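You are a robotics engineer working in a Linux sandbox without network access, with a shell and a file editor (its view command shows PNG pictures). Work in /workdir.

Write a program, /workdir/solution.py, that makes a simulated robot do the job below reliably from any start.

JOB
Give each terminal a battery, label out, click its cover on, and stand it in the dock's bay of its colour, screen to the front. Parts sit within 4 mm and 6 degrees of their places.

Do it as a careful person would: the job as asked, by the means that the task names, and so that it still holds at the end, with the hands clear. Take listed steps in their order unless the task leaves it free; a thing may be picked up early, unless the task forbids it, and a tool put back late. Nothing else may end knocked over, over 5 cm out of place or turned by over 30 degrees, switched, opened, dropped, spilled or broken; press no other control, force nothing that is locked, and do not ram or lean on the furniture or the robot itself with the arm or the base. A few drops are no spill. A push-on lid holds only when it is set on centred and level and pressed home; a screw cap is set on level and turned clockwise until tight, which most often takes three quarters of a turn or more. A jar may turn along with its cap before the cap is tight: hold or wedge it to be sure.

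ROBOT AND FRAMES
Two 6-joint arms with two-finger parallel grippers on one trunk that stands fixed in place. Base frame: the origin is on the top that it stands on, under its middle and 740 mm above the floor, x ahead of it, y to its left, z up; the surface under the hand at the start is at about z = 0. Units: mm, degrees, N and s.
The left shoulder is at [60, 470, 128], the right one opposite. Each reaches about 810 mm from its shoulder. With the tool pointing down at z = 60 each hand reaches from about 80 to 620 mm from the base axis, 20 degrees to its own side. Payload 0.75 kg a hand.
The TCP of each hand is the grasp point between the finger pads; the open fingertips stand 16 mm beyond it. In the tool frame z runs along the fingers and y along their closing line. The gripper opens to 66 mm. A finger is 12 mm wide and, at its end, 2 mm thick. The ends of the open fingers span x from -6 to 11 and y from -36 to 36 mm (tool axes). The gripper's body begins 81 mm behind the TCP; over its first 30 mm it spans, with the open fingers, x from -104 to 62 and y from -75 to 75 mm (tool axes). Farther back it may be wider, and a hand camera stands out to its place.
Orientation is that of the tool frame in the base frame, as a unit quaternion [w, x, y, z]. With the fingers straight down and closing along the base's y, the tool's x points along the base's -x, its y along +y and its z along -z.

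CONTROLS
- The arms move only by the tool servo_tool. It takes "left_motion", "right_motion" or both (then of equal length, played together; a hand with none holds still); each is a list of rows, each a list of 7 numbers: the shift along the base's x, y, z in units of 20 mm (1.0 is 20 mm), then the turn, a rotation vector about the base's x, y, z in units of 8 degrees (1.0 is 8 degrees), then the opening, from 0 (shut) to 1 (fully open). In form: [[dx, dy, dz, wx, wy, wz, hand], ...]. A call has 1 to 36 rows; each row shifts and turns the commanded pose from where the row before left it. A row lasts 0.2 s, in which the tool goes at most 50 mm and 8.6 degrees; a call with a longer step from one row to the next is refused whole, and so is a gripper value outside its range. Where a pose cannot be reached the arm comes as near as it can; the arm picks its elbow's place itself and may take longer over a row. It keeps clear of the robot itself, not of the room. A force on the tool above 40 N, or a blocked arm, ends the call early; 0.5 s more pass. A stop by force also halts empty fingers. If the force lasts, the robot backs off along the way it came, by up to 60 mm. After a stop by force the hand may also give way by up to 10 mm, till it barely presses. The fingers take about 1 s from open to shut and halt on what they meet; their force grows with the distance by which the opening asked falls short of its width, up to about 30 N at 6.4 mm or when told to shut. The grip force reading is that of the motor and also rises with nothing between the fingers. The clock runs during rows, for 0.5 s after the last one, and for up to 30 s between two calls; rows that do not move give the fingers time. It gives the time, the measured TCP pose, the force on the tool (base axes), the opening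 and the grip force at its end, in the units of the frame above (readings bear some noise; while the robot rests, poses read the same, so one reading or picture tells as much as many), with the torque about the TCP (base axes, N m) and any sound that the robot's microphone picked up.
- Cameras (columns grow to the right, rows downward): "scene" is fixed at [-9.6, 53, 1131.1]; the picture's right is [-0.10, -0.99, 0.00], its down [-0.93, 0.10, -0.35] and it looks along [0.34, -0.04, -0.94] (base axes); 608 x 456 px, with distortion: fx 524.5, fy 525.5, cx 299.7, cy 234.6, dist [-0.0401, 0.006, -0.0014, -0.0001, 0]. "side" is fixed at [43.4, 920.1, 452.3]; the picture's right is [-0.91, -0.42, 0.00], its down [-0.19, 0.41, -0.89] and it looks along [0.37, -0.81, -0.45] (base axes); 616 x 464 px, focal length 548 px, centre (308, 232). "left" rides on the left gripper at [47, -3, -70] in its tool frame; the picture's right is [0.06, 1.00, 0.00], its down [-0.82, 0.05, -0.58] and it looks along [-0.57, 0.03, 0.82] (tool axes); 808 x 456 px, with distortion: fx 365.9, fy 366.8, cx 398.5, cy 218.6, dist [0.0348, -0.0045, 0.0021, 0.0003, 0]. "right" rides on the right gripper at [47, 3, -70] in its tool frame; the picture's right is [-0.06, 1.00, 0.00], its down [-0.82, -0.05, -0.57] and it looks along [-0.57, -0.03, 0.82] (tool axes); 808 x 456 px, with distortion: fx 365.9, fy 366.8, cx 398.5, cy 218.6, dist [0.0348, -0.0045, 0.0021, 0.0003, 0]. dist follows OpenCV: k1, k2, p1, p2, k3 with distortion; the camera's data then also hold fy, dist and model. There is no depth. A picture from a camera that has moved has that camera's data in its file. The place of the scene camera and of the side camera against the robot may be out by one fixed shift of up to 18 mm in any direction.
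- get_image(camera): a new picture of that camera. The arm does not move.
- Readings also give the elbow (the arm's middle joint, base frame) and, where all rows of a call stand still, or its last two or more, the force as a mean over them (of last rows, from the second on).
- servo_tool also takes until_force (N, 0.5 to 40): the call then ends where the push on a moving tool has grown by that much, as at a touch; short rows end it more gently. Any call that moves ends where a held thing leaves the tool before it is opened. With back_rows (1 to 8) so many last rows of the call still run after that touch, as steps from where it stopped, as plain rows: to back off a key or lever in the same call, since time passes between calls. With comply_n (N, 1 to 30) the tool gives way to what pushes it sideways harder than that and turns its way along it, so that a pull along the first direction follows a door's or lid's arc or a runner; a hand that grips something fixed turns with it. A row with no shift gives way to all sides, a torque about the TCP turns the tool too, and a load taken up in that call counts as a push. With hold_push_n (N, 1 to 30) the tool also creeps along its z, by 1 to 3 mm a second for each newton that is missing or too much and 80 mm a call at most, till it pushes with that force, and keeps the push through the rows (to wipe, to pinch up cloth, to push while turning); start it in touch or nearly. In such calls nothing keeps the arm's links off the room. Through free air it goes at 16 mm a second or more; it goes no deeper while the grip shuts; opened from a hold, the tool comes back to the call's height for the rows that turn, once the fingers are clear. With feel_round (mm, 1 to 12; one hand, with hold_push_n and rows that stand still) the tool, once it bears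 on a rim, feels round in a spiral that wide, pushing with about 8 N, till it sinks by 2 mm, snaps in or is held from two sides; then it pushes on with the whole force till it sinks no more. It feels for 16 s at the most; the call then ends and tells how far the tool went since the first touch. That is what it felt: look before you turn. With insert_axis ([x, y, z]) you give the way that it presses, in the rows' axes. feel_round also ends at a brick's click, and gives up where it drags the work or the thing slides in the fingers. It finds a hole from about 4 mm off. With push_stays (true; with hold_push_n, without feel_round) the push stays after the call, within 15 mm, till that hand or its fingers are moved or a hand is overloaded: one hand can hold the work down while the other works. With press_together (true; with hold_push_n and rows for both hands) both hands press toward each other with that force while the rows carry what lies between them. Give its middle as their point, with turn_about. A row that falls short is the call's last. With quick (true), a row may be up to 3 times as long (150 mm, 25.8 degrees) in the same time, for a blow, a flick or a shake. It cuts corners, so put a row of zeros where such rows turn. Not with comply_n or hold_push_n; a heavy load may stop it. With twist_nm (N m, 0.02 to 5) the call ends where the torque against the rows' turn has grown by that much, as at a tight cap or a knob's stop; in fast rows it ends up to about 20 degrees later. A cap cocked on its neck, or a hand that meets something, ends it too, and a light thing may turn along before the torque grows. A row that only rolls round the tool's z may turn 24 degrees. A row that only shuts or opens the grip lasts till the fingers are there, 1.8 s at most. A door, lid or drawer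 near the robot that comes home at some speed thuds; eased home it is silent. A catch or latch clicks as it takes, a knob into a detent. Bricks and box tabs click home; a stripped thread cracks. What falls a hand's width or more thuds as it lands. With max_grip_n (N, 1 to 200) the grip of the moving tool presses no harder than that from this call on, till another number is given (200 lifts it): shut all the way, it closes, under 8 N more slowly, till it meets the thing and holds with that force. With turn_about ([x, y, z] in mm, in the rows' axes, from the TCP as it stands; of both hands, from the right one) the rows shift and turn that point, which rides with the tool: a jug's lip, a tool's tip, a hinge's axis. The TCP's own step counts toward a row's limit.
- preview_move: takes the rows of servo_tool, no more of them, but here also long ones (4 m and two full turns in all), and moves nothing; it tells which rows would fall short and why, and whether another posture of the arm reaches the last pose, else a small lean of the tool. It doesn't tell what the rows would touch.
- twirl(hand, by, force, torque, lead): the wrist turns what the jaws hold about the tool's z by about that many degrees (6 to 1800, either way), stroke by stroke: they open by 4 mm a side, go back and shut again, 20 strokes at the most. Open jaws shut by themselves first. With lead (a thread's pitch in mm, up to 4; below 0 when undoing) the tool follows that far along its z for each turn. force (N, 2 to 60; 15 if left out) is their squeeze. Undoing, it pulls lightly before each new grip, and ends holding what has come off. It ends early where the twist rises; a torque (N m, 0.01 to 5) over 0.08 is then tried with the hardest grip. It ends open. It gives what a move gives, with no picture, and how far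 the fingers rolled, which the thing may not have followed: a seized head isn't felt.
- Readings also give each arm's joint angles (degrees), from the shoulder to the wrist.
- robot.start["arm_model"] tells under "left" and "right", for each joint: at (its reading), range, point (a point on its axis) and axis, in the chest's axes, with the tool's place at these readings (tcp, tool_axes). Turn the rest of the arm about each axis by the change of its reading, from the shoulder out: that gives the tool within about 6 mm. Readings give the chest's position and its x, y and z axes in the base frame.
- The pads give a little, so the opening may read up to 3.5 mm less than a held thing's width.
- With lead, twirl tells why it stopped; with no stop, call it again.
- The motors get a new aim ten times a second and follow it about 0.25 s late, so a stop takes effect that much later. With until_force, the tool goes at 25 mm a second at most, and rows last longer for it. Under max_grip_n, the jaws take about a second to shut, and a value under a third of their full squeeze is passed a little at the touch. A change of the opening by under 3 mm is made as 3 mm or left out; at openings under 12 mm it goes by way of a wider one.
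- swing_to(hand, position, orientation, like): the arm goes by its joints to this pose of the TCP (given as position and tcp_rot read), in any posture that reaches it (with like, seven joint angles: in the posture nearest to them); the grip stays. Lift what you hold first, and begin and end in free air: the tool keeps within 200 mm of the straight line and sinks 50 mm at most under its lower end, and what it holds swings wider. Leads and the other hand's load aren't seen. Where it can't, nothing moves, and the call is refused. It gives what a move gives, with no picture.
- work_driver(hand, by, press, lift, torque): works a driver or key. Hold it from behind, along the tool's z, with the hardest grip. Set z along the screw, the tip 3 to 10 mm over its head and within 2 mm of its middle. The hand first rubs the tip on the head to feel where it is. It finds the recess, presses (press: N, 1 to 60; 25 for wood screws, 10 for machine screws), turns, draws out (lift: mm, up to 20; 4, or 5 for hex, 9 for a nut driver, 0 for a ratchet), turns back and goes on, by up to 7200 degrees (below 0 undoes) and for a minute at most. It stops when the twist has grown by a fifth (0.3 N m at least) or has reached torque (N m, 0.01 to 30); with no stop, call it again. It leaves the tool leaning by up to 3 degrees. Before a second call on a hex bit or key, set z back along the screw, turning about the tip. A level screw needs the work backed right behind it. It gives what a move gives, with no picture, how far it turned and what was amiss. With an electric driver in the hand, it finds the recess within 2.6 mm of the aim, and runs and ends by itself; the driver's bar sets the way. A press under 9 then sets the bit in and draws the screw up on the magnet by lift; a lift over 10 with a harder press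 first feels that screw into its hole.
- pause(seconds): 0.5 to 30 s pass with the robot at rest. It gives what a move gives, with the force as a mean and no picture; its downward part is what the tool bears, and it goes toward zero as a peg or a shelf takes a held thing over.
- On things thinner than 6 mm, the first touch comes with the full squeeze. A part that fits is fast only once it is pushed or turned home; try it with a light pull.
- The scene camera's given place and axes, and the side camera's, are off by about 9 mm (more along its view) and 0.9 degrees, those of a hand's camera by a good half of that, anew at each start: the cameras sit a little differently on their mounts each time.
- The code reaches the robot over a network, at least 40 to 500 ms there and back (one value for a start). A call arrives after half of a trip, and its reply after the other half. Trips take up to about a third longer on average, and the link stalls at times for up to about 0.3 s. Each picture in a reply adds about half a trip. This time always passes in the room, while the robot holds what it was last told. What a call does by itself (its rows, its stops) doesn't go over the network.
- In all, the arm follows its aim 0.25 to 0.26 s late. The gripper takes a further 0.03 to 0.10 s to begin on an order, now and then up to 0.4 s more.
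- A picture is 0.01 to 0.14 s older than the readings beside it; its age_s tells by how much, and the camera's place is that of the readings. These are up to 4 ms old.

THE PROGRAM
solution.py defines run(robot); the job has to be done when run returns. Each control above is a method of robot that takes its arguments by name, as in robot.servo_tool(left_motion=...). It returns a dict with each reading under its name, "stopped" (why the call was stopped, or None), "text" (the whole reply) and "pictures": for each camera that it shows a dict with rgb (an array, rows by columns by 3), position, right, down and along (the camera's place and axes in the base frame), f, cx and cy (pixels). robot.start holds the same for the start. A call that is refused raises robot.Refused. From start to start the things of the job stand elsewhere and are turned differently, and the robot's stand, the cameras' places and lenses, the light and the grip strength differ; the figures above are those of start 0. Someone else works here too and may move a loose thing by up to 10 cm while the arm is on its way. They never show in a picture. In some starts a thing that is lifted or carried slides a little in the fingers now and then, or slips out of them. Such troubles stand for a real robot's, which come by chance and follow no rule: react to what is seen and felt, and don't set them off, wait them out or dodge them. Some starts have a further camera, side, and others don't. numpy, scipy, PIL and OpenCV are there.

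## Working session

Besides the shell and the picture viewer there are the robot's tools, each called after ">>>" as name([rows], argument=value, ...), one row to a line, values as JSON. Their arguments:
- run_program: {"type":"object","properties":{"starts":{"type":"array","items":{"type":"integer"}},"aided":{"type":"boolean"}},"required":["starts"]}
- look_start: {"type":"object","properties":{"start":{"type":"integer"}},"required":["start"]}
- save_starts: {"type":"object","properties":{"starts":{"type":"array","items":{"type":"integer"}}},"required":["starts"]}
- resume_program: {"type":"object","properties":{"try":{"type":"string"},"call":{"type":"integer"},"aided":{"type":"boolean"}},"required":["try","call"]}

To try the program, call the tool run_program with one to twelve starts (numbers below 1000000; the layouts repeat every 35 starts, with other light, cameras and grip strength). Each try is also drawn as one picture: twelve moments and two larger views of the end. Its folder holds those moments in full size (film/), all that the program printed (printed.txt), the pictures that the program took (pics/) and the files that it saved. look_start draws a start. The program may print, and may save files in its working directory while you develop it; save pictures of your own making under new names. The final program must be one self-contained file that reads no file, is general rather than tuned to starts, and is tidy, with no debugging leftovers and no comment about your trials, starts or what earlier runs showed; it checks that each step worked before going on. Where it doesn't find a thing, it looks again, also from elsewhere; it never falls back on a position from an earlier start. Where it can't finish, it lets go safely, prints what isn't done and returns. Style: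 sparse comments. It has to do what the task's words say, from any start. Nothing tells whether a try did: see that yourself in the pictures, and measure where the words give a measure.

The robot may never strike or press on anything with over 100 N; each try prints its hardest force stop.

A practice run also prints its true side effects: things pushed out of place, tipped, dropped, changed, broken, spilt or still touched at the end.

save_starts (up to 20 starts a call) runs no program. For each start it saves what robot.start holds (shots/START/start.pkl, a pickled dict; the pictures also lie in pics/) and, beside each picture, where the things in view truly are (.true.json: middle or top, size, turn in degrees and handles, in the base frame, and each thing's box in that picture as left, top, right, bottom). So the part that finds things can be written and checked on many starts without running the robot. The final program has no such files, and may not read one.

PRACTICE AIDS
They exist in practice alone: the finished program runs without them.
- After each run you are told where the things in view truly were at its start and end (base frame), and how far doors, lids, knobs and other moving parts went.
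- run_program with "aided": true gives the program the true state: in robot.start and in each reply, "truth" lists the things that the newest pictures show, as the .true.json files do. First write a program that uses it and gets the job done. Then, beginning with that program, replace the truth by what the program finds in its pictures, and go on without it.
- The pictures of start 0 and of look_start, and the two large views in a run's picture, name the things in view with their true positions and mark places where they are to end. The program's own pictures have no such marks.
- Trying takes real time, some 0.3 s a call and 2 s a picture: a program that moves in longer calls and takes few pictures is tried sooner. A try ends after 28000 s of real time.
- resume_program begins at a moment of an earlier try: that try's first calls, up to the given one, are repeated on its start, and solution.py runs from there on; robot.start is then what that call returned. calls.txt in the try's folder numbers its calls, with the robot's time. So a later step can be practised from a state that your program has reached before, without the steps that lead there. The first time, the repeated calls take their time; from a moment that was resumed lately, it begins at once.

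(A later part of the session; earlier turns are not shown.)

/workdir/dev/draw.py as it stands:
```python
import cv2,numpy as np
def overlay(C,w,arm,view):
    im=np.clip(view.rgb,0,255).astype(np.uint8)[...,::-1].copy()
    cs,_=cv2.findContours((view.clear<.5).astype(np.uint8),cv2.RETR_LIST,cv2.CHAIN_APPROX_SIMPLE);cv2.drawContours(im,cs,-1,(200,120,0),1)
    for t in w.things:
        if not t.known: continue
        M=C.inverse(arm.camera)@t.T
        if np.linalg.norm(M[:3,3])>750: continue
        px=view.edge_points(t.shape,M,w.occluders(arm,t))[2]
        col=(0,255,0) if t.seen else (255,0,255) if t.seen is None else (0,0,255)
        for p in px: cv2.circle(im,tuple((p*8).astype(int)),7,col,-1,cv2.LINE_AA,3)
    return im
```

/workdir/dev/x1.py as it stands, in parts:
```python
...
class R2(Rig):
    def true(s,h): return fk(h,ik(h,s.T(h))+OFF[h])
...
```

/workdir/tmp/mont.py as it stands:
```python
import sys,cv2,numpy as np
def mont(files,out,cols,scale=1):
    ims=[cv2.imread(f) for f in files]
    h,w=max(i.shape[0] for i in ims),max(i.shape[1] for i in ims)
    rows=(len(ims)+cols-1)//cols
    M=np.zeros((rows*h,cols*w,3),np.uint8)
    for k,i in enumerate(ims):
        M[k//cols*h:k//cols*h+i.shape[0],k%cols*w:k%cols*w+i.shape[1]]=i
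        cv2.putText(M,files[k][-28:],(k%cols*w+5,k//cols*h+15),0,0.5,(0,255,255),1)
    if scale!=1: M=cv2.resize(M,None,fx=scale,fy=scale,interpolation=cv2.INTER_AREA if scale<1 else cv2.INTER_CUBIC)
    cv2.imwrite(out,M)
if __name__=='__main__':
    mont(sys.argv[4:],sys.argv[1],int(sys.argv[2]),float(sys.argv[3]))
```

```bash
cd /workdir; cat src/g_plan.py
```

```text
# ---------------------------------------------------------------- planning

HOME = (20, 260, 250)
HOVER = 55
# The height of the fingertips over a thing's underside, and how far from its middle it is taken.
GRASP_POINT = {'terminal': (0, -8, 4), 'battery': (0, 0, 10), 'cover': (0, 0, 4)}
WORK_SPOT = np.array([230, -10])
STORE_SPOT = np.array([200, 230])
# The grip that stands a terminal in the dock: near its top end, from the screen side, the camera uppermost.
DOCKING_GRASP = pose((0, 50, 10.5), 25 * X) @ frame(Y, -X, Z)
FOREARM = np.outer(np.linspace(0, 340, 7), X)

# A grasp: the arm, the tool's pose in the thing's frame and the opening on the way in.
Grasp = namedtuple('Grasp', 'arm local gap')


def top_grasp(point, yaw, tilt=0):
    """A tool pose with the fingertips at a point and the pads closing across the y axis turned by yaw."""
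    lift = 5 * abs(np.sin(tilt * RAD)) * Z
    return pose(point + lift, (90 + yaw) * Z) @ pose(turn=tilt * Y) @ DOWN @ pose((-3, 0, -16))


class Planner(World):
    def home(self, arm):
        return over_table(arm.side, *HOME)

    def in_bay(self, terminal, height=0):
        return self.dock.T @ frame(Y, Z, X, (-10.5, self.bays[terminal.colour], BAY_FLOOR + 68 + height))

    def load_points(self, thing, local):
        return apply(local, np.vstack([box_points(low, high, 25) for low, high in thing.shape.solids]))

    def clearance(self, arm, joints, boxes, points, floor=0):
        """The least distance from an arm and its load to the boxes and to the table."""
        frames = chain(arm.shoulder, joints)
        points = apply(frames[-1], points)
        return min(boxes.distance(points).min(), points[:, 2].min() + floor,
                   boxes.distance(apply(frames[2], FOREARM)).min() - 40)

    def room(self, arm, poses, boxes, points):
        """The least clearance at these tool poses near the table; below 0 if one is out of reach."""
        joints = [arm.solve(T) for T in poses]
        if min(map(joint_margin, joints)) < 0:
            return -1
        return min(self.clearance(arm, q, boxes, points, floor=12) for q in joints)

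    def fixed_boxes(self, arm, without=()):
        """The obstacles of an arm once the other one is out of the way."""
        return self.boxes(arm, without)[len(arm.boxes()):]

    def route(self, arm, goal, margin=25):
        """Joint waypoints to a tool pose that keep clear of everything."""
        boxes = Boxes(self.boxes(arm, [arm.held]))
        points = tool_points(arm.gap)
        if arm.held:
            points = np.vstack([points, self.load_points(arm.held, arm.held.local)])
        start, end = arm.joints, arm.solve(goal)
        if joint_margin(end) < -3:
            raise Setback(f'the {arm.name} arm cannot reach its goal')
        ends = [self.clearance(arm, q, boxes, points) for q in (start, end)]

        def shortfall(route):
            steps = [np.linspace(a, b, int(np.abs(b - a).max() / 4) + 2) for a, b in zip([start] + route, route)]
            worst = 0
            for q in np.vstack(steps):
                wanted = min(margin, *(0.8 * room - 1 + 0.7 * np.abs(q - at).max() for room, at in zip(ends, (start, end))))
                worst = max(worst, wanted - self.clearance(arm, q, boxes, points))
                if worst >= best[0]:
                    break
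            return worst

        def over(T, height):
            return np.clip(arm.solve(raised(T, max(height - T[2, 3], 0))), JOINT_LOW + [0, 0, 8, 0, 0, 0], JOINT_HIGH)

        routes = [[]] + [[over(arm.T, z), over(goal, z)] for z in (120, 170, 230, 290, 360)]
        for via in product((20, 45, 70), (260, 200), (250, 340)):
            middle = arm.solve(over_table(arm.side, *via))
            middle[5] = (start[5] + end[5]) / 2
            routes += [[middle], [over(arm.T, via[2]), middle, over(goal, via[2])]]
        best = np.inf, None
        for route in routes:
            best = min(best, (shortfall(route + [end]), route + [end]), key=lambda option: option[0])
            if best[0] <= 0:
                break
        if best[0] > 0.7 * margin:
            raise Setback(f'no free way for the {arm.name} arm')
        return best[1]

    def viewpoints(self, point):
        """Tool poses that show a point of the table from above, the nearer arm first."""
        views = []
        for arm in sorted(self.arms, key=lambda arm: norm(point - arm.shoulder)):
            boxes = Boxes(self.fixed_boxes(arm, [arm.held]))
            x, y, _ = point - arm.shoulder
            for roll in (0, 70):
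                for distance, pitch in product((300, 380), (0, 15, -15, 30)):
                    T = pose(point, (np.arctan2(y, x) / RAD + arm.side * roll) * Z) @ pose(turn=-pitch * Y) @ DOWN
                    T = T @ pose(distance * np.array([0.33, 0, -0.94]) - arm.mount[:3, 3])
                    if arm.solve(T)[2] > 40 and self.room(arm, [T], boxes, tool_points(FULL_GAP)) > 30:
                        views.append((arm, T))
                        break
        return views

    def grasps(self, thing, arms, T=None, then=lambda grasp: [], extra=()):
        """Ways to take a thing at the pose T, the handiest first; `then` gives its later tool poses."""
        T = thing.T if T is None else T
        for wanted, spare, tilts in ((7, 16, (0,)), (5, 10, (0, 12, -12, 24, -24)), (1.5, 7, (0, 12, -12, 24, -24, 34, -34))):
            for arm in arms:
                boxes = Boxes(self.fixed_boxes(arm, [thing]) + list(extra))
                for tilt in tilts:
                    for yaw in (180, 0):
                        grasp = Grasp(arm, top_grasp(GRASP_POINT[thing.kind], yaw, tilt), min(thing.shape.width + spare, FULL_GAP))
                        poses = [T @ grasp.local] + then(grasp)
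                        poses += [raised(P, HOVER) for P in poses]
                        if self.room(arm, poses, boxes, tool_points(grasp.gap)) > wanted:
                            yield grasp

    def grasp(self, thing, arms, **options):
        return next(self.grasps(thing, arms, **options), None)

    def workable(self, terminal, T, bend=45):
        """Whether both hands can work straight down on a terminal that lies at T."""
        tools = [T @ top_grasp(point, 180) for point in (GRASP_POINT['terminal'], (0, 12, 22))]
        joints = np.array([arm.solve(raised(tool, HOVER)) for arm in self.arms for tool in tools])
        if joints[:, 2].min() < bend or np.abs(joints[:, 5]).max() > 155:
            return False
        without = [terminal] + [arm.held for arm in self.arms]
        return all(self.room(arm, tools, Boxes(self.fixed_boxes(arm, without)), tool_points(FULL_GAP)) > 6
                   for arm in self.arms)

    def free_places(self, thing, near):
        """Table poses with room round the thing, the nearest to a point first."""
        boxes = Boxes(self.fixed_boxes(self.left, [t for t in self.things if t is thing or t.parent]))
        points = self.load_points(thing, pose())
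        spots = sorted(product(range(110, 420, 20), range(-330, 340, 20)), key=lambda spot: norm(spot - near))
        for (x, y), yaw in product(spots, (90, -90, 60, -120, 120, -60, 30, -150, 150, -30, 0, 180)):
            T = pose((x, y, 0), yaw * Z)
            if boxes.distance(apply(T, points)).min() > 22:
                yield T

    def handover_pose(self, terminal, giver, receiver):
        """Where one hand holds a terminal for the other to take it by the docking grasp."""
        side = receiver.side
        docking = receiver.solve(self.in_bay(terminal, 60) @ DOCKING_GRASP)
        options = []
        for x, y, z, yaw, roll in product((160, 210, 260), (-50, 0, 50), (170, 210, 250, 300), (15, 30, 45, 60), (0, 30, 60)):
            T = pose((x, y, z), side * yaw * Z) @ frame(X, Z, -Y) @ pose(turn=(90 - 90 * side) * Y) @ pose(turn=side * roll * Z)
            give = giver.solve(T @ inverse(terminal.local))
            take = [receiver.solve(T @ DOCKING_GRASP @ pose(-back * Z)) for back in (0, 80)]
            if all(joint_margin(q) > 6 and q[4] > 25 and q[2] > 40 for q in take + [give]):
                cost = np.abs(take[0] - docking)[3:].max() + 0.3 * np.abs(give - giver.joints)[3:].max() + 0.3 * z
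                options.append((cost, T))
        boxes = Boxes(self.fixed_boxes(giver, [terminal]))
        points = tool_points(FULL_GAP)
        for _, T in sorted(options, key=lambda option: option[0]):
            tools = (giver, T @ inverse(terminal.local)), (receiver, T @ DOCKING_GRASP)
            if all(self.clearance(arm, arm.solve(tool @ pose(-back * Z)), boxes, points) > 25
                   for arm, tool in tools for back in (0, 80)):
                return T
        raise Setback('no place to hand the terminal over')
```

```bash
cd /workdir; cat src/h_job.py; cat src/dbg.py
```

```text
# ---------------------------------------------------------------- skills

class Skills(Planner):
    def check(self, arm, stopped):
        if stopped:
            raise Setback(f'the {arm.name} arm was stopped')

    def travel(self, arm, goal):
        self.check(arm, arm.follow(self.route(arm, goal)))

    def slide(self, arm, goal, **options):
        self.check(arm, arm.line(goal, **options))

    def park(self, arm):
        if norm(arm.miss(self.home(arm))[0]) > 30:
            self.travel(arm, self.home(arm))

    def confirm(self, arm, *things):
        self.look(arm)
        for thing in things:
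            if not thing.seen:
                thing.known = bool(thing.parent) or thing is self.dock
                raise Setback(f'the {thing.name} is not where it was')

    def align(self, arm, goal, things, across, along, axis=Z):
        """Goes to the tool pose goal() until a picture agrees, across and along an axis."""
        for attempt in range(10):
            shift, turn = arm.miss(goal())
            if norm(np.cross(shift, axis)) > 20 or turn > 15:
                raise Setback(f'the {things[0].name} has moved')
            self.slide(arm, goal(), speed=15)
            self.confirm(arm, *things)
            shift, turn = arm.miss(goal())
            log('  align', shift, '%.1f' % turn)
            if max(norm(np.cross(shift, axis)) / across, abs(shift @ axis) / along, turn / 1.2) < 1 + 0.1 * attempt:
                return
        raise Setback(f'the {arm.name} arm does not settle')

    def clasp(self, arm, thing):
        """Shuts the fingers on a thing, which centres it between them."""
        self.check(arm, arm.grip(0))
        log('clasp', thing.name, arm.gap)
        if not -4.5 < arm.gap - thing.shape.width < 2:
            raise Setback(f'the grip on the {thing.name} failed')
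        local = inverse(arm.T) @ thing.T
        local[:3, :3] = pose(turn=np.cross(local[:3, 0], Y) * np.sign(local[1, 0]) / RAD)[:3, :3] @ local[:3, :3]
        local[1, 3] = 0
        thing.assume(arm.T @ local, (0.4, 1, 1, 1, 0.5, 0.5), arm)
        arm.held = thing

    def release(self, arm, T, sigma):
        thing, arm.held = arm.held, None
        thing.assume(T, sigma)
        self.check(arm, arm.grip(thing.shape.width + 9))

    def pick(self, thing, grasp):
        arm = grasp.arm
        log('pick', thing.name, arm.name, twist(thing.T), twist(grasp.local))
        self.park(self.other(arm))
        arm.opening = grasp.gap / FULL_GAP
        self.travel(arm, raised(thing.T @ grasp.local, HOVER))
        self.confirm(arm, thing)
        clear = thing.shape.high[2] - GRASP_POINT[thing.kind][2] + 6
        self.align(arm, lambda: raised(thing.T @ grasp.local, clear), [thing], 2.5, 4)
        self.align(arm, lambda: thing.T @ grasp.local, [thing], 1.8, 1.3)
        self.clasp(arm, thing)
        self.slide(arm, raised(arm.T, 35))
        self.confirm(arm, thing)
        log('held', twist(thing.local @ grasp.local))

    def put_down(self, arm, T):
        thing = arm.held
        log('put', thing.name, twist(T))
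        self.park(self.other(arm))
        self.travel(arm, raised(T, 30) @ inverse(thing.local))
        self.look(arm)
        self.slide(arm, raised(T, 6) @ inverse(thing.local), speed=12)
        self.look(arm)
        self.slide(arm, raised(T, -0.5) @ inverse(thing.local), speed=4, free=False)
        self.release(arm, flattened(thing.T), (3, 3, 0.3, 0.2, 0.2, 3))
        self.slide(arm, raised(arm.T, HOVER))
        self.confirm(arm, thing)

    def lower_onto(self, arm, terminal, seat, clear, depth):
        """Sets the held part down over its seat, as far as `depth`, trying again if it catches."""
        part = arm.held

        def over(height):
            return raised(terminal.T @ seat, height) @ inverse(part.local)

        self.travel(arm, over(clear + 30))
        self.slide(arm, over(clear + 9), speed=15)
        self.look(arm)
        for _ in range(4):
            self.align(arm, lambda: over(clear), [terminal, part], 0.8, 2)
            self.slide(arm, over(depth), speed=4, free=False)
            terminal.doubt(0.3 * NUDGE)
            self.confirm(arm, terminal, part)
            offset = twist(inverse(terminal.T @ seat) @ part.T)
            log('  lowered', offset, arm.reply[f'{arm.name}_contact_force'])
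            if offset[2] < depth + 3 and norm(offset[:2]) < 2.2:
                return
            self.slide(arm, raised(arm.T, clear + 4 - offset[2]), speed=8)
        raise Setback(f'the {part.name} does not go on the {terminal.name}')

    def leave_on(self, arm, terminal, seat):
        """Lets go of the held part, sees that it sits in its place and makes it part of the terminal."""
        part = arm.held
        self.release(arm, terminal.T @ seat, (2, 2, 2, 3, 3, 3))
        self.slide(arm, raised(arm.T, 20))
        terminal.doubt(NUDGE)
        self.confirm(arm, terminal, part)
        offset = twist(inverse(terminal.T @ seat) @ part.T)
        log('seated', part.name, offset)
        if norm(offset[:3]) > 3 or norm(offset[3:]) > 4.5:
            raise Setback(f'the {part.name} does not sit in its place')
        self.things.remove(part)
        terminal.stage += 1
        terminal.shape = terminal_shape(terminal.colour, terminal.stage)
        self.slide(arm, raised(arm.T, 20))

    def seat_battery(self, arm, terminal):
        tips = apply(inverse(arm.held.local), (3, 0, 16))[2]
        self.lower_onto(arm, terminal, BATTERY_SEAT, 15, np.clip(15.5 - tips, 2, 7))
        self.leave_on(arm, terminal, BATTERY_SEAT)

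    def click_cover(self, arm, terminal):
        seat = COVER_SEAT @ pose(turn=180 * Z * (arm.held.local[0, 1] < 0))
        self.lower_onto(arm, terminal, seat, 9, 0.5)
        rest = arm.aim
        for force in (14, 20, 26, 32):
            self.check(arm, arm.push(rest, -force * Z))
            log('press', force, arm.reply[f'{arm.name}_contact_force'], arm.T[:3, 3])
            if arm.reply.get('heard'):
                break
        else:
            raise Setback('the cover did not click')
        self.check(arm, arm.push(rest, 0 * Z))
        self.leave_on(arm, terminal, seat)

    def hand_over(self, giver, receiver):
        terminal = giver.held
        T = self.handover_pose(terminal, giver, receiver)
        log('handover', twist(T))
        self.travel(giver, T @ inverse(terminal.local))
        receiver.opening = 1.0

        def behind(distance):
            return terminal.T @ DOCKING_GRASP @ pose(-distance * Z)

        self.travel(receiver, behind(80))
        self.confirm(receiver, terminal)
        axis = receiver.T[:3, 2]
        self.align(receiver, lambda: behind(40), [terminal], 2.5, 4, axis)
        self.align(receiver, lambda: behind(0), [terminal], 1.8, 2, axis)
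        self.clasp(receiver, terminal)
        giver.held = None
        self.check(giver, giver.grip(FULL_GAP))
        self.slide(giver, giver.T @ pose(-70 * Z))
        self.confirm(receiver, terminal)
        log('held', twist(terminal.local @ DOCKING_GRASP))

    def stand_in_bay(self, arm):
        terminal = arm.held

        def over(height):
            return self.in_bay(terminal, height) @ inverse(terminal.local)

        def offset():
            return twist(inverse(self.in_bay(terminal)) @ terminal.T)

        self.park(self.other(arm))
        self.travel(arm, over(62))
        self.confirm(arm, self.dock, terminal)
        self.align(arm, lambda: over(47), [self.dock, terminal], 4, 5)
        for _ in range(4):
            self.align(arm, lambda: over(36), [self.dock, terminal], 1.2, 3)
            for height in (20, -1):
                self.slide(arm, over(height), speed=5, free=False)
                self.confirm(arm, self.dock, terminal)
                log('bay', height, offset(), arm.reply[f'{arm.name}_contact_force'])
                if offset()[1] > height + 5:
                    break
            else:
                break
            self.slide(arm, raised(arm.T, 40 - offset()[1]), speed=8)
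        else:
            raise Setback(f'the {terminal.name} does not go into its bay')
        self.release(arm, self.in_bay(terminal), (1, 2, 1, 1.5, 1.5, 1.5))
        self.slide(arm, arm.T @ pose(-70 * Z))
        self.confirm(arm, self.dock, terminal)
        log('docked', offset())
        terminal.stage = 3


# ---------------------------------------------------------------- the job

# Views of the table, as arguments of over_table.
DOCK_VIEWS = ((48, 310, 290, -8, 0), (62, 300, 290, -5, -30), (35, 300, 310, -5, 35), (50, 260, 330, 10, 0))
TABLE_VIEWS = ((45, 220, 280, -20, 0), (60, 280, 280, -20, -45), (60, 280, 280, -20, -90), (30, 280, 280, -20, 0),
               (15, 340, 280, -20, 45), (75, 220, 280, 0, -45), (0, 220, 280, 15, 90))
PATIENCE = 6


class Job(Skills):
    def lost(self):
        return [thing for thing in self.things if not thing.known]

    def view_from(self, arm, T):
        self.travel(arm, T)
        self.look(arm, survey=True)

    def survey(self):
        for arm in self.arms:
            self.park(arm)
        for arm in self.arms:
            for view in DOCK_VIEWS:
                self.view_from(arm, over_table(arm.side, *view))
                if arm.has_seen_dock:
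                    break
            self.park(arm)
        for i, view in enumerate(TABLE_VIEWS):
            if i < 4 or self.lost():
                for arm in self.arms:
                    self.view_from(arm, over_table(arm.side, *view))

    def find_lost(self):
        """Looks where each lost thing was last, and then over the whole table."""
        for thing in self.lost():
            for arm, T in self.viewpoints(thing.T[:3, 3] * [1, 1, 0]):
                if not thing.known:
                    self.park(self.other(arm))
                    self.view_from(arm, T)
        if self.lost():
            self.survey()

    def relocate(self, thing, near, suits):
        for T in self.free_places(thing, near):
            if suits(T):
                grasp = self.grasp(thing, self.arms, then=lambda grasp: [T @ grasp.local])
                if grasp:
                    self.pick(thing, grasp)
                    return self.put_down(grasp.arm, T)
        raise Setback(f'no place for the {thing.name}')

    def fit_part(self, terminal):
        kind, seat, fit = (('battery', BATTERY_SEAT, self.seat_battery), ('cover', COVER_SEAT, self.click_cover))[terminal.stage]
        parts = [t for t in self.things if t.kind == kind and t.known]
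        for part in sorted(parts, key=lambda t: norm((t.T - self.dock.T)[:2, 3])):
            grasp = self.grasp(part, self.arms[::-1], then=lambda grasp: [raised(terminal.T @ seat, 5) @ grasp.local])
            if grasp:
                self.pick(part, grasp)
                return fit(grasp.arm, terminal)
        raise Setback(f'no {kind} within reach')

    def deliver(self, terminal):
        docked = [(self.in_bay(terminal), *solid) for solid in terminal.shape.solids]
        for thing in self.things:
            if thing.known and thing not in (self.dock, terminal) and thing.stage < 3:
                if self.grasp(thing, self.arms) and not self.grasp(thing, self.arms, extra=docked):
                    return self.relocate(thing, STORE_SPOT * np.sign([1, thing.T[1, 3]]),
                                         lambda T: self.grasp(thing, self.arms, T=T, extra=docked))
        receiver = self.left if self.bays[terminal.colour] > 0 else self.right
        giver = self.other(receiver)
        self.pick(terminal, Grasp(giver, top_grasp(GRASP_POINT['terminal'], 180), FULL_GAP))
        self.hand_over(giver, receiver)
        self.stand_in_bay(receiver)

    def advance(self, terminal):
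        if not terminal.known:
            raise Setback(f'the {terminal.name} is not to be seen')
        if not self.workable(terminal, terminal.T):
            self.relocate(terminal, WORK_SPOT, lambda T: self.workable(terminal, T))
        elif terminal.stage < 2:
            self.fit_part(terminal)
        else:
            self.deliver(terminal)

    def recover(self):
        """Frees the hands, finds what has gone astray and puts down what is still held."""
        for arm in self.arms:
            if arm.held and arm.gap < arm.held.shape.width - 4.5:
                arm.held.assume(flattened(arm.held.T), ON_TABLE)
                arm.held.known, arm.held = False, None
            if not arm.held:
                arm.grip(FULL_GAP if arm.gap < 5 else arm.gap + 8)
            if arm.T[2, 3] < 80:
                arm.line(raised(arm.T, 85 - arm.T[2, 3]))
        self.find_lost()
        for arm in self.arms:
            if arm.held:
                points = tool_points(FULL_GAP)
                boxes = Boxes(self.fixed_boxes(arm, [arm.held]))
                for T in self.free_places(arm.held, arm.T[:2, 3]):
                    tool = T @ inverse(arm.held.local)
                    if self.room(arm, [tool, raised(tool, HOVER)], boxes, points) > 7:
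                        self.put_down(arm, T)
                        break
                else:
                    raise Setback(f'no place to put the {arm.held.name} down')

    def work(self):
        self.survey()
        setbacks, upset = dict.fromkeys(self.terminals, 0), False
        while waiting := [t for t in self.terminals if t.stage < 3 and setbacks[t] < PATIENCE]:
            terminal = min(waiting, key=lambda t: (-t.stage, norm(t.T[:2, 3] - WORK_SPOT)))
            try:
                if upset:
                    self.recover()
                upset = False
                self.advance(terminal)
            except Setback as setback:
                print(setback)
                setbacks[terminal] += 1
                upset = True
        for arm in self.arms:
            self.park(arm)
        print([t.stage for t in self.terminals])


def run(robot):
    Job(robot).work()


# ================================================================ dev harness
import pickle, sys, time, traceback
sys.path.insert(0, '/workdir/dev')
from draw import overlay
np.set_printoptions(precision=1, suppress=True, linewidth=200)
_C = type('C', (), dict(inverse=staticmethod(inverse)))
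LOG = open('log.txt', 'w')


def log(*a):
    print(Tap.n, *a, file=LOG, flush=True)


class Tap:
    n = 0

    def __init__(s, robot):
        s.robot, s.start, s.Refused, s.record = robot, robot.start, robot.Refused, open('calls.pkl', 'wb')
        pickle.dump(s.start, s.record)
        s.truth = s.start.get('truth')

    def __getattr__(s, name):
        def call(**k):
            r = getattr(s.robot, name)(**k)
            Tap.n += 1
            s.truth = r.get('truth', s.truth)
            pickle.dump((name, k, r), s.record)
            s.record.flush()
            odd = {a: b for a, b in r.items() if not a.startswith(('left', 'right', 'chest', 'time_s', 'pictures', 'truth', 'text', 'stopped', 'taken'))}
            if r.get('stopped') or odd:
                log('REPLY', r.get('stopped'), odd)
            return r
        return call


def snapshot(w):
    r = w.robot
    w.robot = w.left.robot = w.right.robot = None
    import io
    b = io.BytesIO()
    pickle.dump({'P': w.filter.P.astype(np.float32), 'bays': w.bays,
                 'arms': [{k: v for k, v in vars(a).items() if k not in ('filter', 'eye', 'held', 'reply', 'frames')} | {'eye': a.eye.local, 'held': w.things.index(a.held) if a.held else None} for a in w.arms],
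                 'things': [{k: v for k, v in vars(t).items() if k not in ('filter', 'shape', 'parent')} | {'parent': t.parent and t.parent.name} for t in w.things]}, b)
    w.robot = w.left.robot = w.right.robot = r
    open(f'{Tap.n + 1:04d}.state', 'wb').write(b.getvalue())


def resumed(robot, run, n):
    from st import restore
    j = Job(robot)
    restore(type('C', (), dict(terminal_shape=staticmethod(terminal_shape))), j, f'/workdir/runs/{run}/{n:04d}.state')
    return j


_look = World.look


def look(self, arm, *a, **k):
    snapshot(self)
    t0 = time.process_time()
    view = _look(self, arm, *a, **k)
    log('look', arm.name[0], ''.join({True: '+', False: 'x', None: '.'}[t.seen] if t.known else '_' for t in self.things), '%.1fs' % (time.process_time() - t0))
    cv2.imwrite(f'{Tap.n:04d}.jpg', overlay(_C, self, arm, view), [cv2.IMWRITE_JPEG_QUALITY, 85])
    return view


World.look = look
_init = Setback.__init__
LIMIT = 2


def _count(s, m):
    global LIMIT
    log('SETBACK', m)
    _init(s, m)
    LIMIT -= 1
    if LIMIT < 0:
        raise RuntimeError('too many: ' + m)


Setback.__init__ = _count
_run = run


def run(robot):
    t0 = time.time()
    try:
        (main if 'main' in globals() else _run)(Tap(robot))
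    except Exception:
        log(traceback.format_exc()); print(traceback.format_exc().strip().split('\n')[-1])
    print('calls', Tap.n, 'wall %.0f cpu %.0f' % (time.time() - t0, time.process_time()))
```

```bash
cd /workdir; ls runs | tail -30; cat dev/dry.py; cat dev/rp.py; cat dev/st.py; cat dev/ed.py; df -h /workdir | tail -1; du -sh runs
```

```text
006_start0
006_start3
007_start0
007_start1
007_start7
008_start1
009_start2
010_start0
010_start1
010_start22
010_start7
011_start0
011_start1
011_start7
012_start0
012_start1
013_start0
014_start0
014_start1
014_start7
015_start0
015_start1
016_start0
017_start0
017_start1
018_start0
018_start1
018_start7
019_start0
019_start7
"""dry run of the planner from a world state: no pictures, perfect arms"""
from rp import *
from core import *
import core
class Dry:
    def __init__(s,start): s.start=start;s.rows=0
def dry(w,verbose=False):
    core.log=(lambda *a:print('   ',*a) if a[0] in('pick','put','handover') else None) if verbose else lambda *a:None
    st=dict(rows=0,minroom=99,picks=0)
    def follow(arm,path,speed=36,free=True,**k):
        for q in path:
            if joint_margin(q)<-2: print('   LIMIT',arm.name,q)
        arm.reading=arm.reading+path[-1]-arm.joints;arm.correct(0)
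    def grip(arm,gap,**k):
        arm.gap=gap;arm.opening=gap/66
        if gap==0: st['picks']+=1;arm.gap=min((t for t in w.things if t is not w.dock),key=lambda t:t.shape.body.distance(apply(inverse(t.T)@arm.T,[(3,0,14)]))[0]).shape.width
    def look(arm,survey=False):
        arm.gap=arm.gap if arm.held else arm.opening*66
        for t in w.things: t.seen=True
    for a in w.arms:
        a.follow=follow.__get__(a);a.grip=grip.__get__(a);a.push=lambda *a:None;a.reply={'heard':'snap','left_contact_force':0,'right_contact_force':0}
    w.look=look;w.survey=lambda:None
    t=time.process_time();w.work();print('picks',st['picks'],'cpu %.0f'%(time.process_time()-t))
def surveyed(run):
    L=calls(run);lg=open(f'/workdir/runs/{run}/log.txt').read().split('\n')
    n=[int(l.split()[0]) for l in lg if ' look ' in l];p=[int(l.split()[0]) for l in lg if ' pick ' in l]
    n=max(k for k in n if not p or k<=p[0]);w,arm=at(run,n,L);w.look(arm,True);return w
if __name__=='__main__':
    for run in sys.argv[1:]:
        if run=='-v': continue
        w=survey(run) if run<'011' else surveyed(run);print(run,marks(w),twist(w.dock.T)[[0,1,5]]);dry(w,'-v' in sys.argv)
import sys,pickle,time,os;sys.path[:0]=['/workdir/src','/workdir/dev']
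import core as C,numpy as np,cv2
from draw import overlay
np.set_printoptions(precision=1,suppress=True,linewidth=200)
class Fake:
    def get_image(s,camera): return s.next
def calls(run):
    f=open(f'/workdir/runs/{run}/calls.pkl','rb');out=[('start',{},pickle.load(f))]
    while True:
        try: out.append(pickle.load(f))
        except EOFError: return out
from st import restore
def at(run,n,L=None):
    """world just before picture call n, the arm"""
    L=L or calls(run);r=Fake();r.start=L[0][2];w=C.Job(r);restore(C,w,f'/workdir/runs/{run}/{n:04d}.state');r.next=L[n][2]
    return w,getattr(w,L[n][1]['camera'])
def survey(run,each=None):
    L=calls(run);r=Fake();r.start=L[0][2];w=C.Job(r)
    for n,(name,k,rep) in enumerate(L):
        if name=='servo_tool':
            for a in w.arms: a.read(rep)
        elif name=='get_image':
            r.next=rep;w.n=n;arm=getattr(w,k['camera']);v=w.look(arm,survey=True)
            if each: each(w,arm,v,n)
    return w
def marks(w): return ''.join({True:'+',False:'x',None:'.'}[t.seen] if t.known else '_' for t in w.things)
def fitshow(w,arm,view,t,T=None,scale=2,reach=6):
    """edges of thing t at pose T: green hit, red no contrast, yellow off; blue = found"""
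    M=C.inverse(arm.camera)@(t.T if T is None else T)
    i,pts,px,nm,al=view.edge_points(t.shape,M,w.occluders(arm,t));off,con=view.find_edges(t.shape.feature[i],px,nm,al,reach)
    im=cv2.resize(np.clip(view.rgb*1.3,0,255).astype(np.uint8)[...,::-1],None,fx=scale,fy=scale)
    for p,n,o,c in zip(px,nm,off,con):
        P=lambda q:tuple(((q+.5)*scale).astype(int))
        cv2.circle(im,P(p),2,(0,0,255) if c<.25 else (0,255,255) if abs(o)>2 else (0,255,0),-1)
        if c>=.25 and abs(o)>2: cv2.circle(im,P(p+o*n),1,(255,80,0),-1)
    return im
import pickle
def restore(C,w,path):
    s=pickle.load(open(path,'rb'));w.filter.P=s['P'].astype(float);w.bays=s['bays']
    byid={t.states[0]:t for t in w.things};w.things=[byid[d['states'][0]] for d in s['things']]
    for a,d in zip(w.arms,s['arms']):
        a.eye.local=d.pop('eye');h=d.pop('held');d.pop('robot',0);vars(a).update(d);a.held=None if h is None else w.things[h];a.correct(0)
    for t,d in zip(w.things,s['things']):
        p=d.pop('parent');vars(t).update(d);t.parent=p and getattr(w,p)
        if t.kind=='terminal': t.shape=C.terminal_shape(t.colour,min(t.stage,2))
    vars(w).update(s.get('more',{}))
def sub(f,a,b):
    f='/workdir/src/'+f;s=open(f).read();assert s.count(a)==1,(f,a,s.count(a));open(f,'w').write(s.replace(a,b))
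def between(f,a,b,new):
    """replace from marker a up to (not including) marker b"""
    f='/workdir/src/'+f;s=open(f).read();assert s.count(a)==1,(f,a,s.count(a));i=s.index(a);j=s.index(b,i+1) if b else len(s);open(f,'w').write(s[:i]+new+s[j:])
/dev/vda        252G  4.7G   77G   6% /
2.5G	runs
```

```bash
cd /workdir; ls shots/22 shots/22/pics; python3 - <<'E'
import json,glob
import numpy as np
for s in range(35):
    f=glob.glob(f'shots/{s}/**/*scene*.true.json',recursive=True)
    if not f: continue
    d=json.load(open(f[0]))
    if s==0: print(json.dumps(d)[:1500])
E
```

```text
shots/22:
pics
start.pkl

shots/22/pics:
000_left.json
000_left.png
000_left.true.json
000_right.json
000_right.png
000_right.true.json
000_scene.json
000_scene.png
000_scene.true.json
000_side.json
000_side.png
000_side.true.json
{"time_s": 0.0, "things": [{"name": "red terminal", "centre": [371.0, 238.0, 11.0], "size": [56.0, 136.0, 21.0], "yaw": 103.0, "tilt": 0, "foot_top_z": [0.0, 21.0], "box": [178, 222, 220, 283]}, {"name": "battery pack", "centre": [509.0, -364.0, 9.0], "size": [36.0, 56.0, 18.0], "yaw": -123.0, "tilt": 0, "foot_top_z": [0.0, 18.0], "box": [439, 154, 463, 182]}, {"name": "yellow terminal", "centre": [257.0, 470.0, 11.0], "size": [56.0, 136.0, 21.0], "yaw": -127.0, "tilt": 0, "foot_top_z": [0.0, 21.0], "box": [63, 280, 125, 348]}, {"name": "battery pack", "centre": [411.0, -68.0, 9.0], "size": [36.0, 56.0, 18.0], "yaw": -12.0, "tilt": 0, "foot_top_z": [0.0, 18.0], "box": [320, 210, 345, 230]}, {"name": "green terminal", "centre": [309.0, 86.0, 11.0], "size": [56.0, 136.0, 21.0], "yaw": 90.0, "tilt": 0, "foot_top_z": [0.0, 21.0], "box": [254, 239, 286, 303]}, {"name": "battery pack", "centre": [235.0, -196.0, 9.0], "size": [36.0, 56.0, 18.0], "yaw": 98.0, "tilt":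 0, "foot_top_z": [0.0, 18.0], "box": [390, 273, 415, 304]}, {"name": "blue terminal", "centre": [368.0, 333.0, 11.0], "size": [56.0, 136.0, 21.0], "yaw": 88.0, "tilt": 0, "foot_top_z": [0.0, 21.0], "box": [142, 228, 170, 289]}, {"name": "battery pack", "centre": [237.0, -296.0, 9.0], "size": [36.0, 56.0, 18.0], "yaw": -116.0, "tilt": 0, "foot_top_z": [0.0, 18.0], "box": [435, 267, 459, 298]}, {"name": "battery cover", "centre": [308.0, -65.0, 6.0], "size": [46.0, 67.0, 12.0], "yaw": -15.0, "tilt": 0, "foot_top_z": [0.0, 
```

```bash
cd /workdir; python3 - <<'E'
import json,glob
import numpy as np
for s in range(35):
    seen={}
    for f in glob.glob(f'shots/{s}/pics/*.true.json'):
        for t in json.load(open(f))['things']:
            seen[(t['name'],tuple(t['centre']))]=t
    out=[]
    for (n,c),t in seen.items():
        side=1 if c[1]>0 else -1
        r=np.hypot(c[0]-60,c[1]-470*side)
        if r<190 or r>560 or np.hypot(c[0],c[1])<160: out.append(f"{n.split()[-1]}({c[0]:.0f},{c[1]:.0f}) r{r:.0f} y{t['yaw']:.0f}")
    print(s,len(seen),'; '.join(out))
E
python3 tmp/mont.py tmp/m.png 2 1.3 shots/22/pics/000_scene.png shots/22/pics/000_side.png
```

```text
0 13 leaflet(614,317) r575 y-84
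1 13 pack(247,-460) r187 y-42; leaflet(639,316) r599 y-90
2 13 
3 13 pack(194,-360) r173 y-69; leaflet(629,408) r572 y-90
4 13 
5 13 leaflet(638,371) r586 y-90
6 13 pack(221,-377) r186 y114; leaflet(626,331) r583 y-89
7 13 leaflet(629,408) r572 y-90
8 13 leaflet(630,354) r582 y-89
9 13 
10 13 pack(627,-412) r570 y-46; pack(212,-408) r164 y21; leaflet(616,295) r583 y-83
11 13 leaflet(631,397) r576 y-91
12 13 leaflet(626,298) r592 y-88
13 13 pack(183,-391) r146 y105; leaflet(612,322) r571 y-84
14 13 leaflet(635,411) r578 y-89
15 13 leaflet(629,358) r580 y-90
16 13 pack(138,-297) r190 y-18; pack(189,-574) r166 y-72; leaflet(582,261) r562 y-87
17 13 pack(248,-485) r189 y-73; leaflet(638,266) r613 y-89
18 13 leaflet(629,395) r574 y-87
19 13 leaflet(631,337) r586 y-89
20 13 cover(207,-401) r162 y-135
21 13 pack(248,-454) r189 y153; leaflet(629,408) r572 y-90
22 13 pack(9,-137) r337 y14; cover(139,-350) r144 y-124
23 13 terminal(390,-5) r570 y2; leaflet(633,275) r605 y-89
24 13 leaflet(620,389) r566 y-86
25 13 terminal(213,534) r166 y67; pack(103,-54) r418 y154; leaflet(636,402) r580 y-89
26 13 pack(210,-371) r180 y-126; leaflet(625,362) r575 y-89
27 13 leaflet(602,327) r561 y-80
28 13 cover(390,-10) r566 y97; leaflet(621,387) r567 y-86
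29 13 terminal(214,430) r159 y-1; leaflet(629,327) r587 y-88
30 13 leaflet(627,312) r589 y-87
31 13 
32 13 pack(246,-441) r188 y-18; leaflet(628,410) r571 y-89
33 13 pack(160,-310) r189 y-6
34 13 pack(221,-412) r171 y-122
```

View /workdir/tmp/m.png

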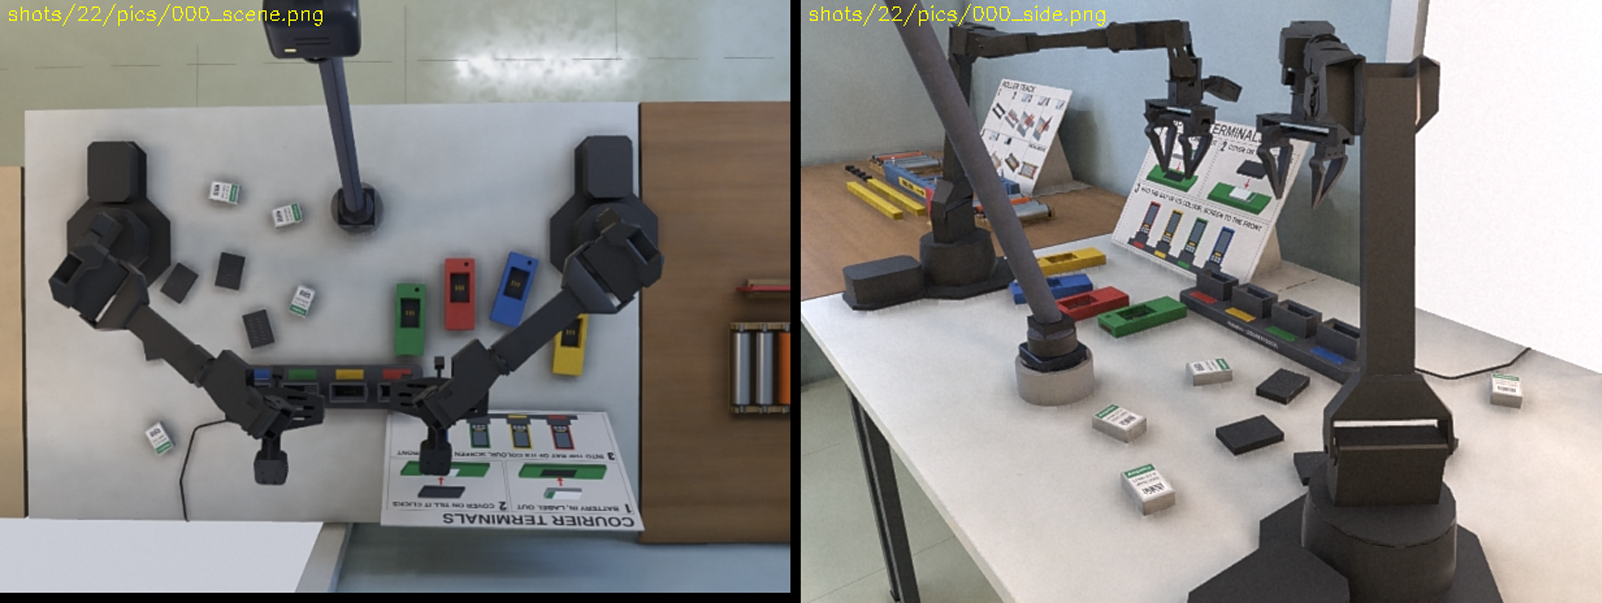

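```bash
cd /workdir; cat > tmp/foot.py <<'E'
import pickle,numpy as np,cv2,sys
out=[]
for s in (22,0):
  st=pickle.load(open(f'shots/{s}/start.pkl','rb'))
  for cam in ('scene','side'):
    p=st['pictures'][cam];R=np.array([p['right'],p['down'],p['along']]);K=np.array([[p['f'],0,p['cx']],[0,p.get('fy',p['f']),p['cy']],[0,0,1]])
    im=cv2.resize(p['rgb'][...,::-1].copy(),None,fx=2,fy=2);im=np.clip(im.astype(float)**.7*5.5,0,255).astype(np.uint8)
    def pr(P):
        q=(np.array(P,float)-p['position'])@R.T
        if (q[:,2]<20).any(): return None
        return (cv2.projectPoints(q,np.zeros(3),np.zeros(3),K,np.array(p.get('dist',[0.]*5)))[0][:,0]*2+.5).astype(np.int32)
    for side in (1,-1):
        for r,z,n,o,c in ((102/np.cos(np.pi/8),0,8,.5,(0,0,255)),(102/np.cos(np.pi/8),10,8,.5,(0,255,255)),(62,80,32,0,(0,255,0))):
            a=(np.arange(n)+o)*2*np.pi/n;q=pr(np.c_[60+r*np.cos(a),470*side+r*np.sin(a),a*0+z])
            if q is not None: cv2.polylines(im,[q],True,c,1)
    out.append(cv2.resize(im,(900,676)))
cv2.imwrite('tmp/m.png',np.vstack([np.hstack(out[:2]),np.hstack(out[2:])]))
E
./py tmp/foot.py
```

```text
(no output)
```

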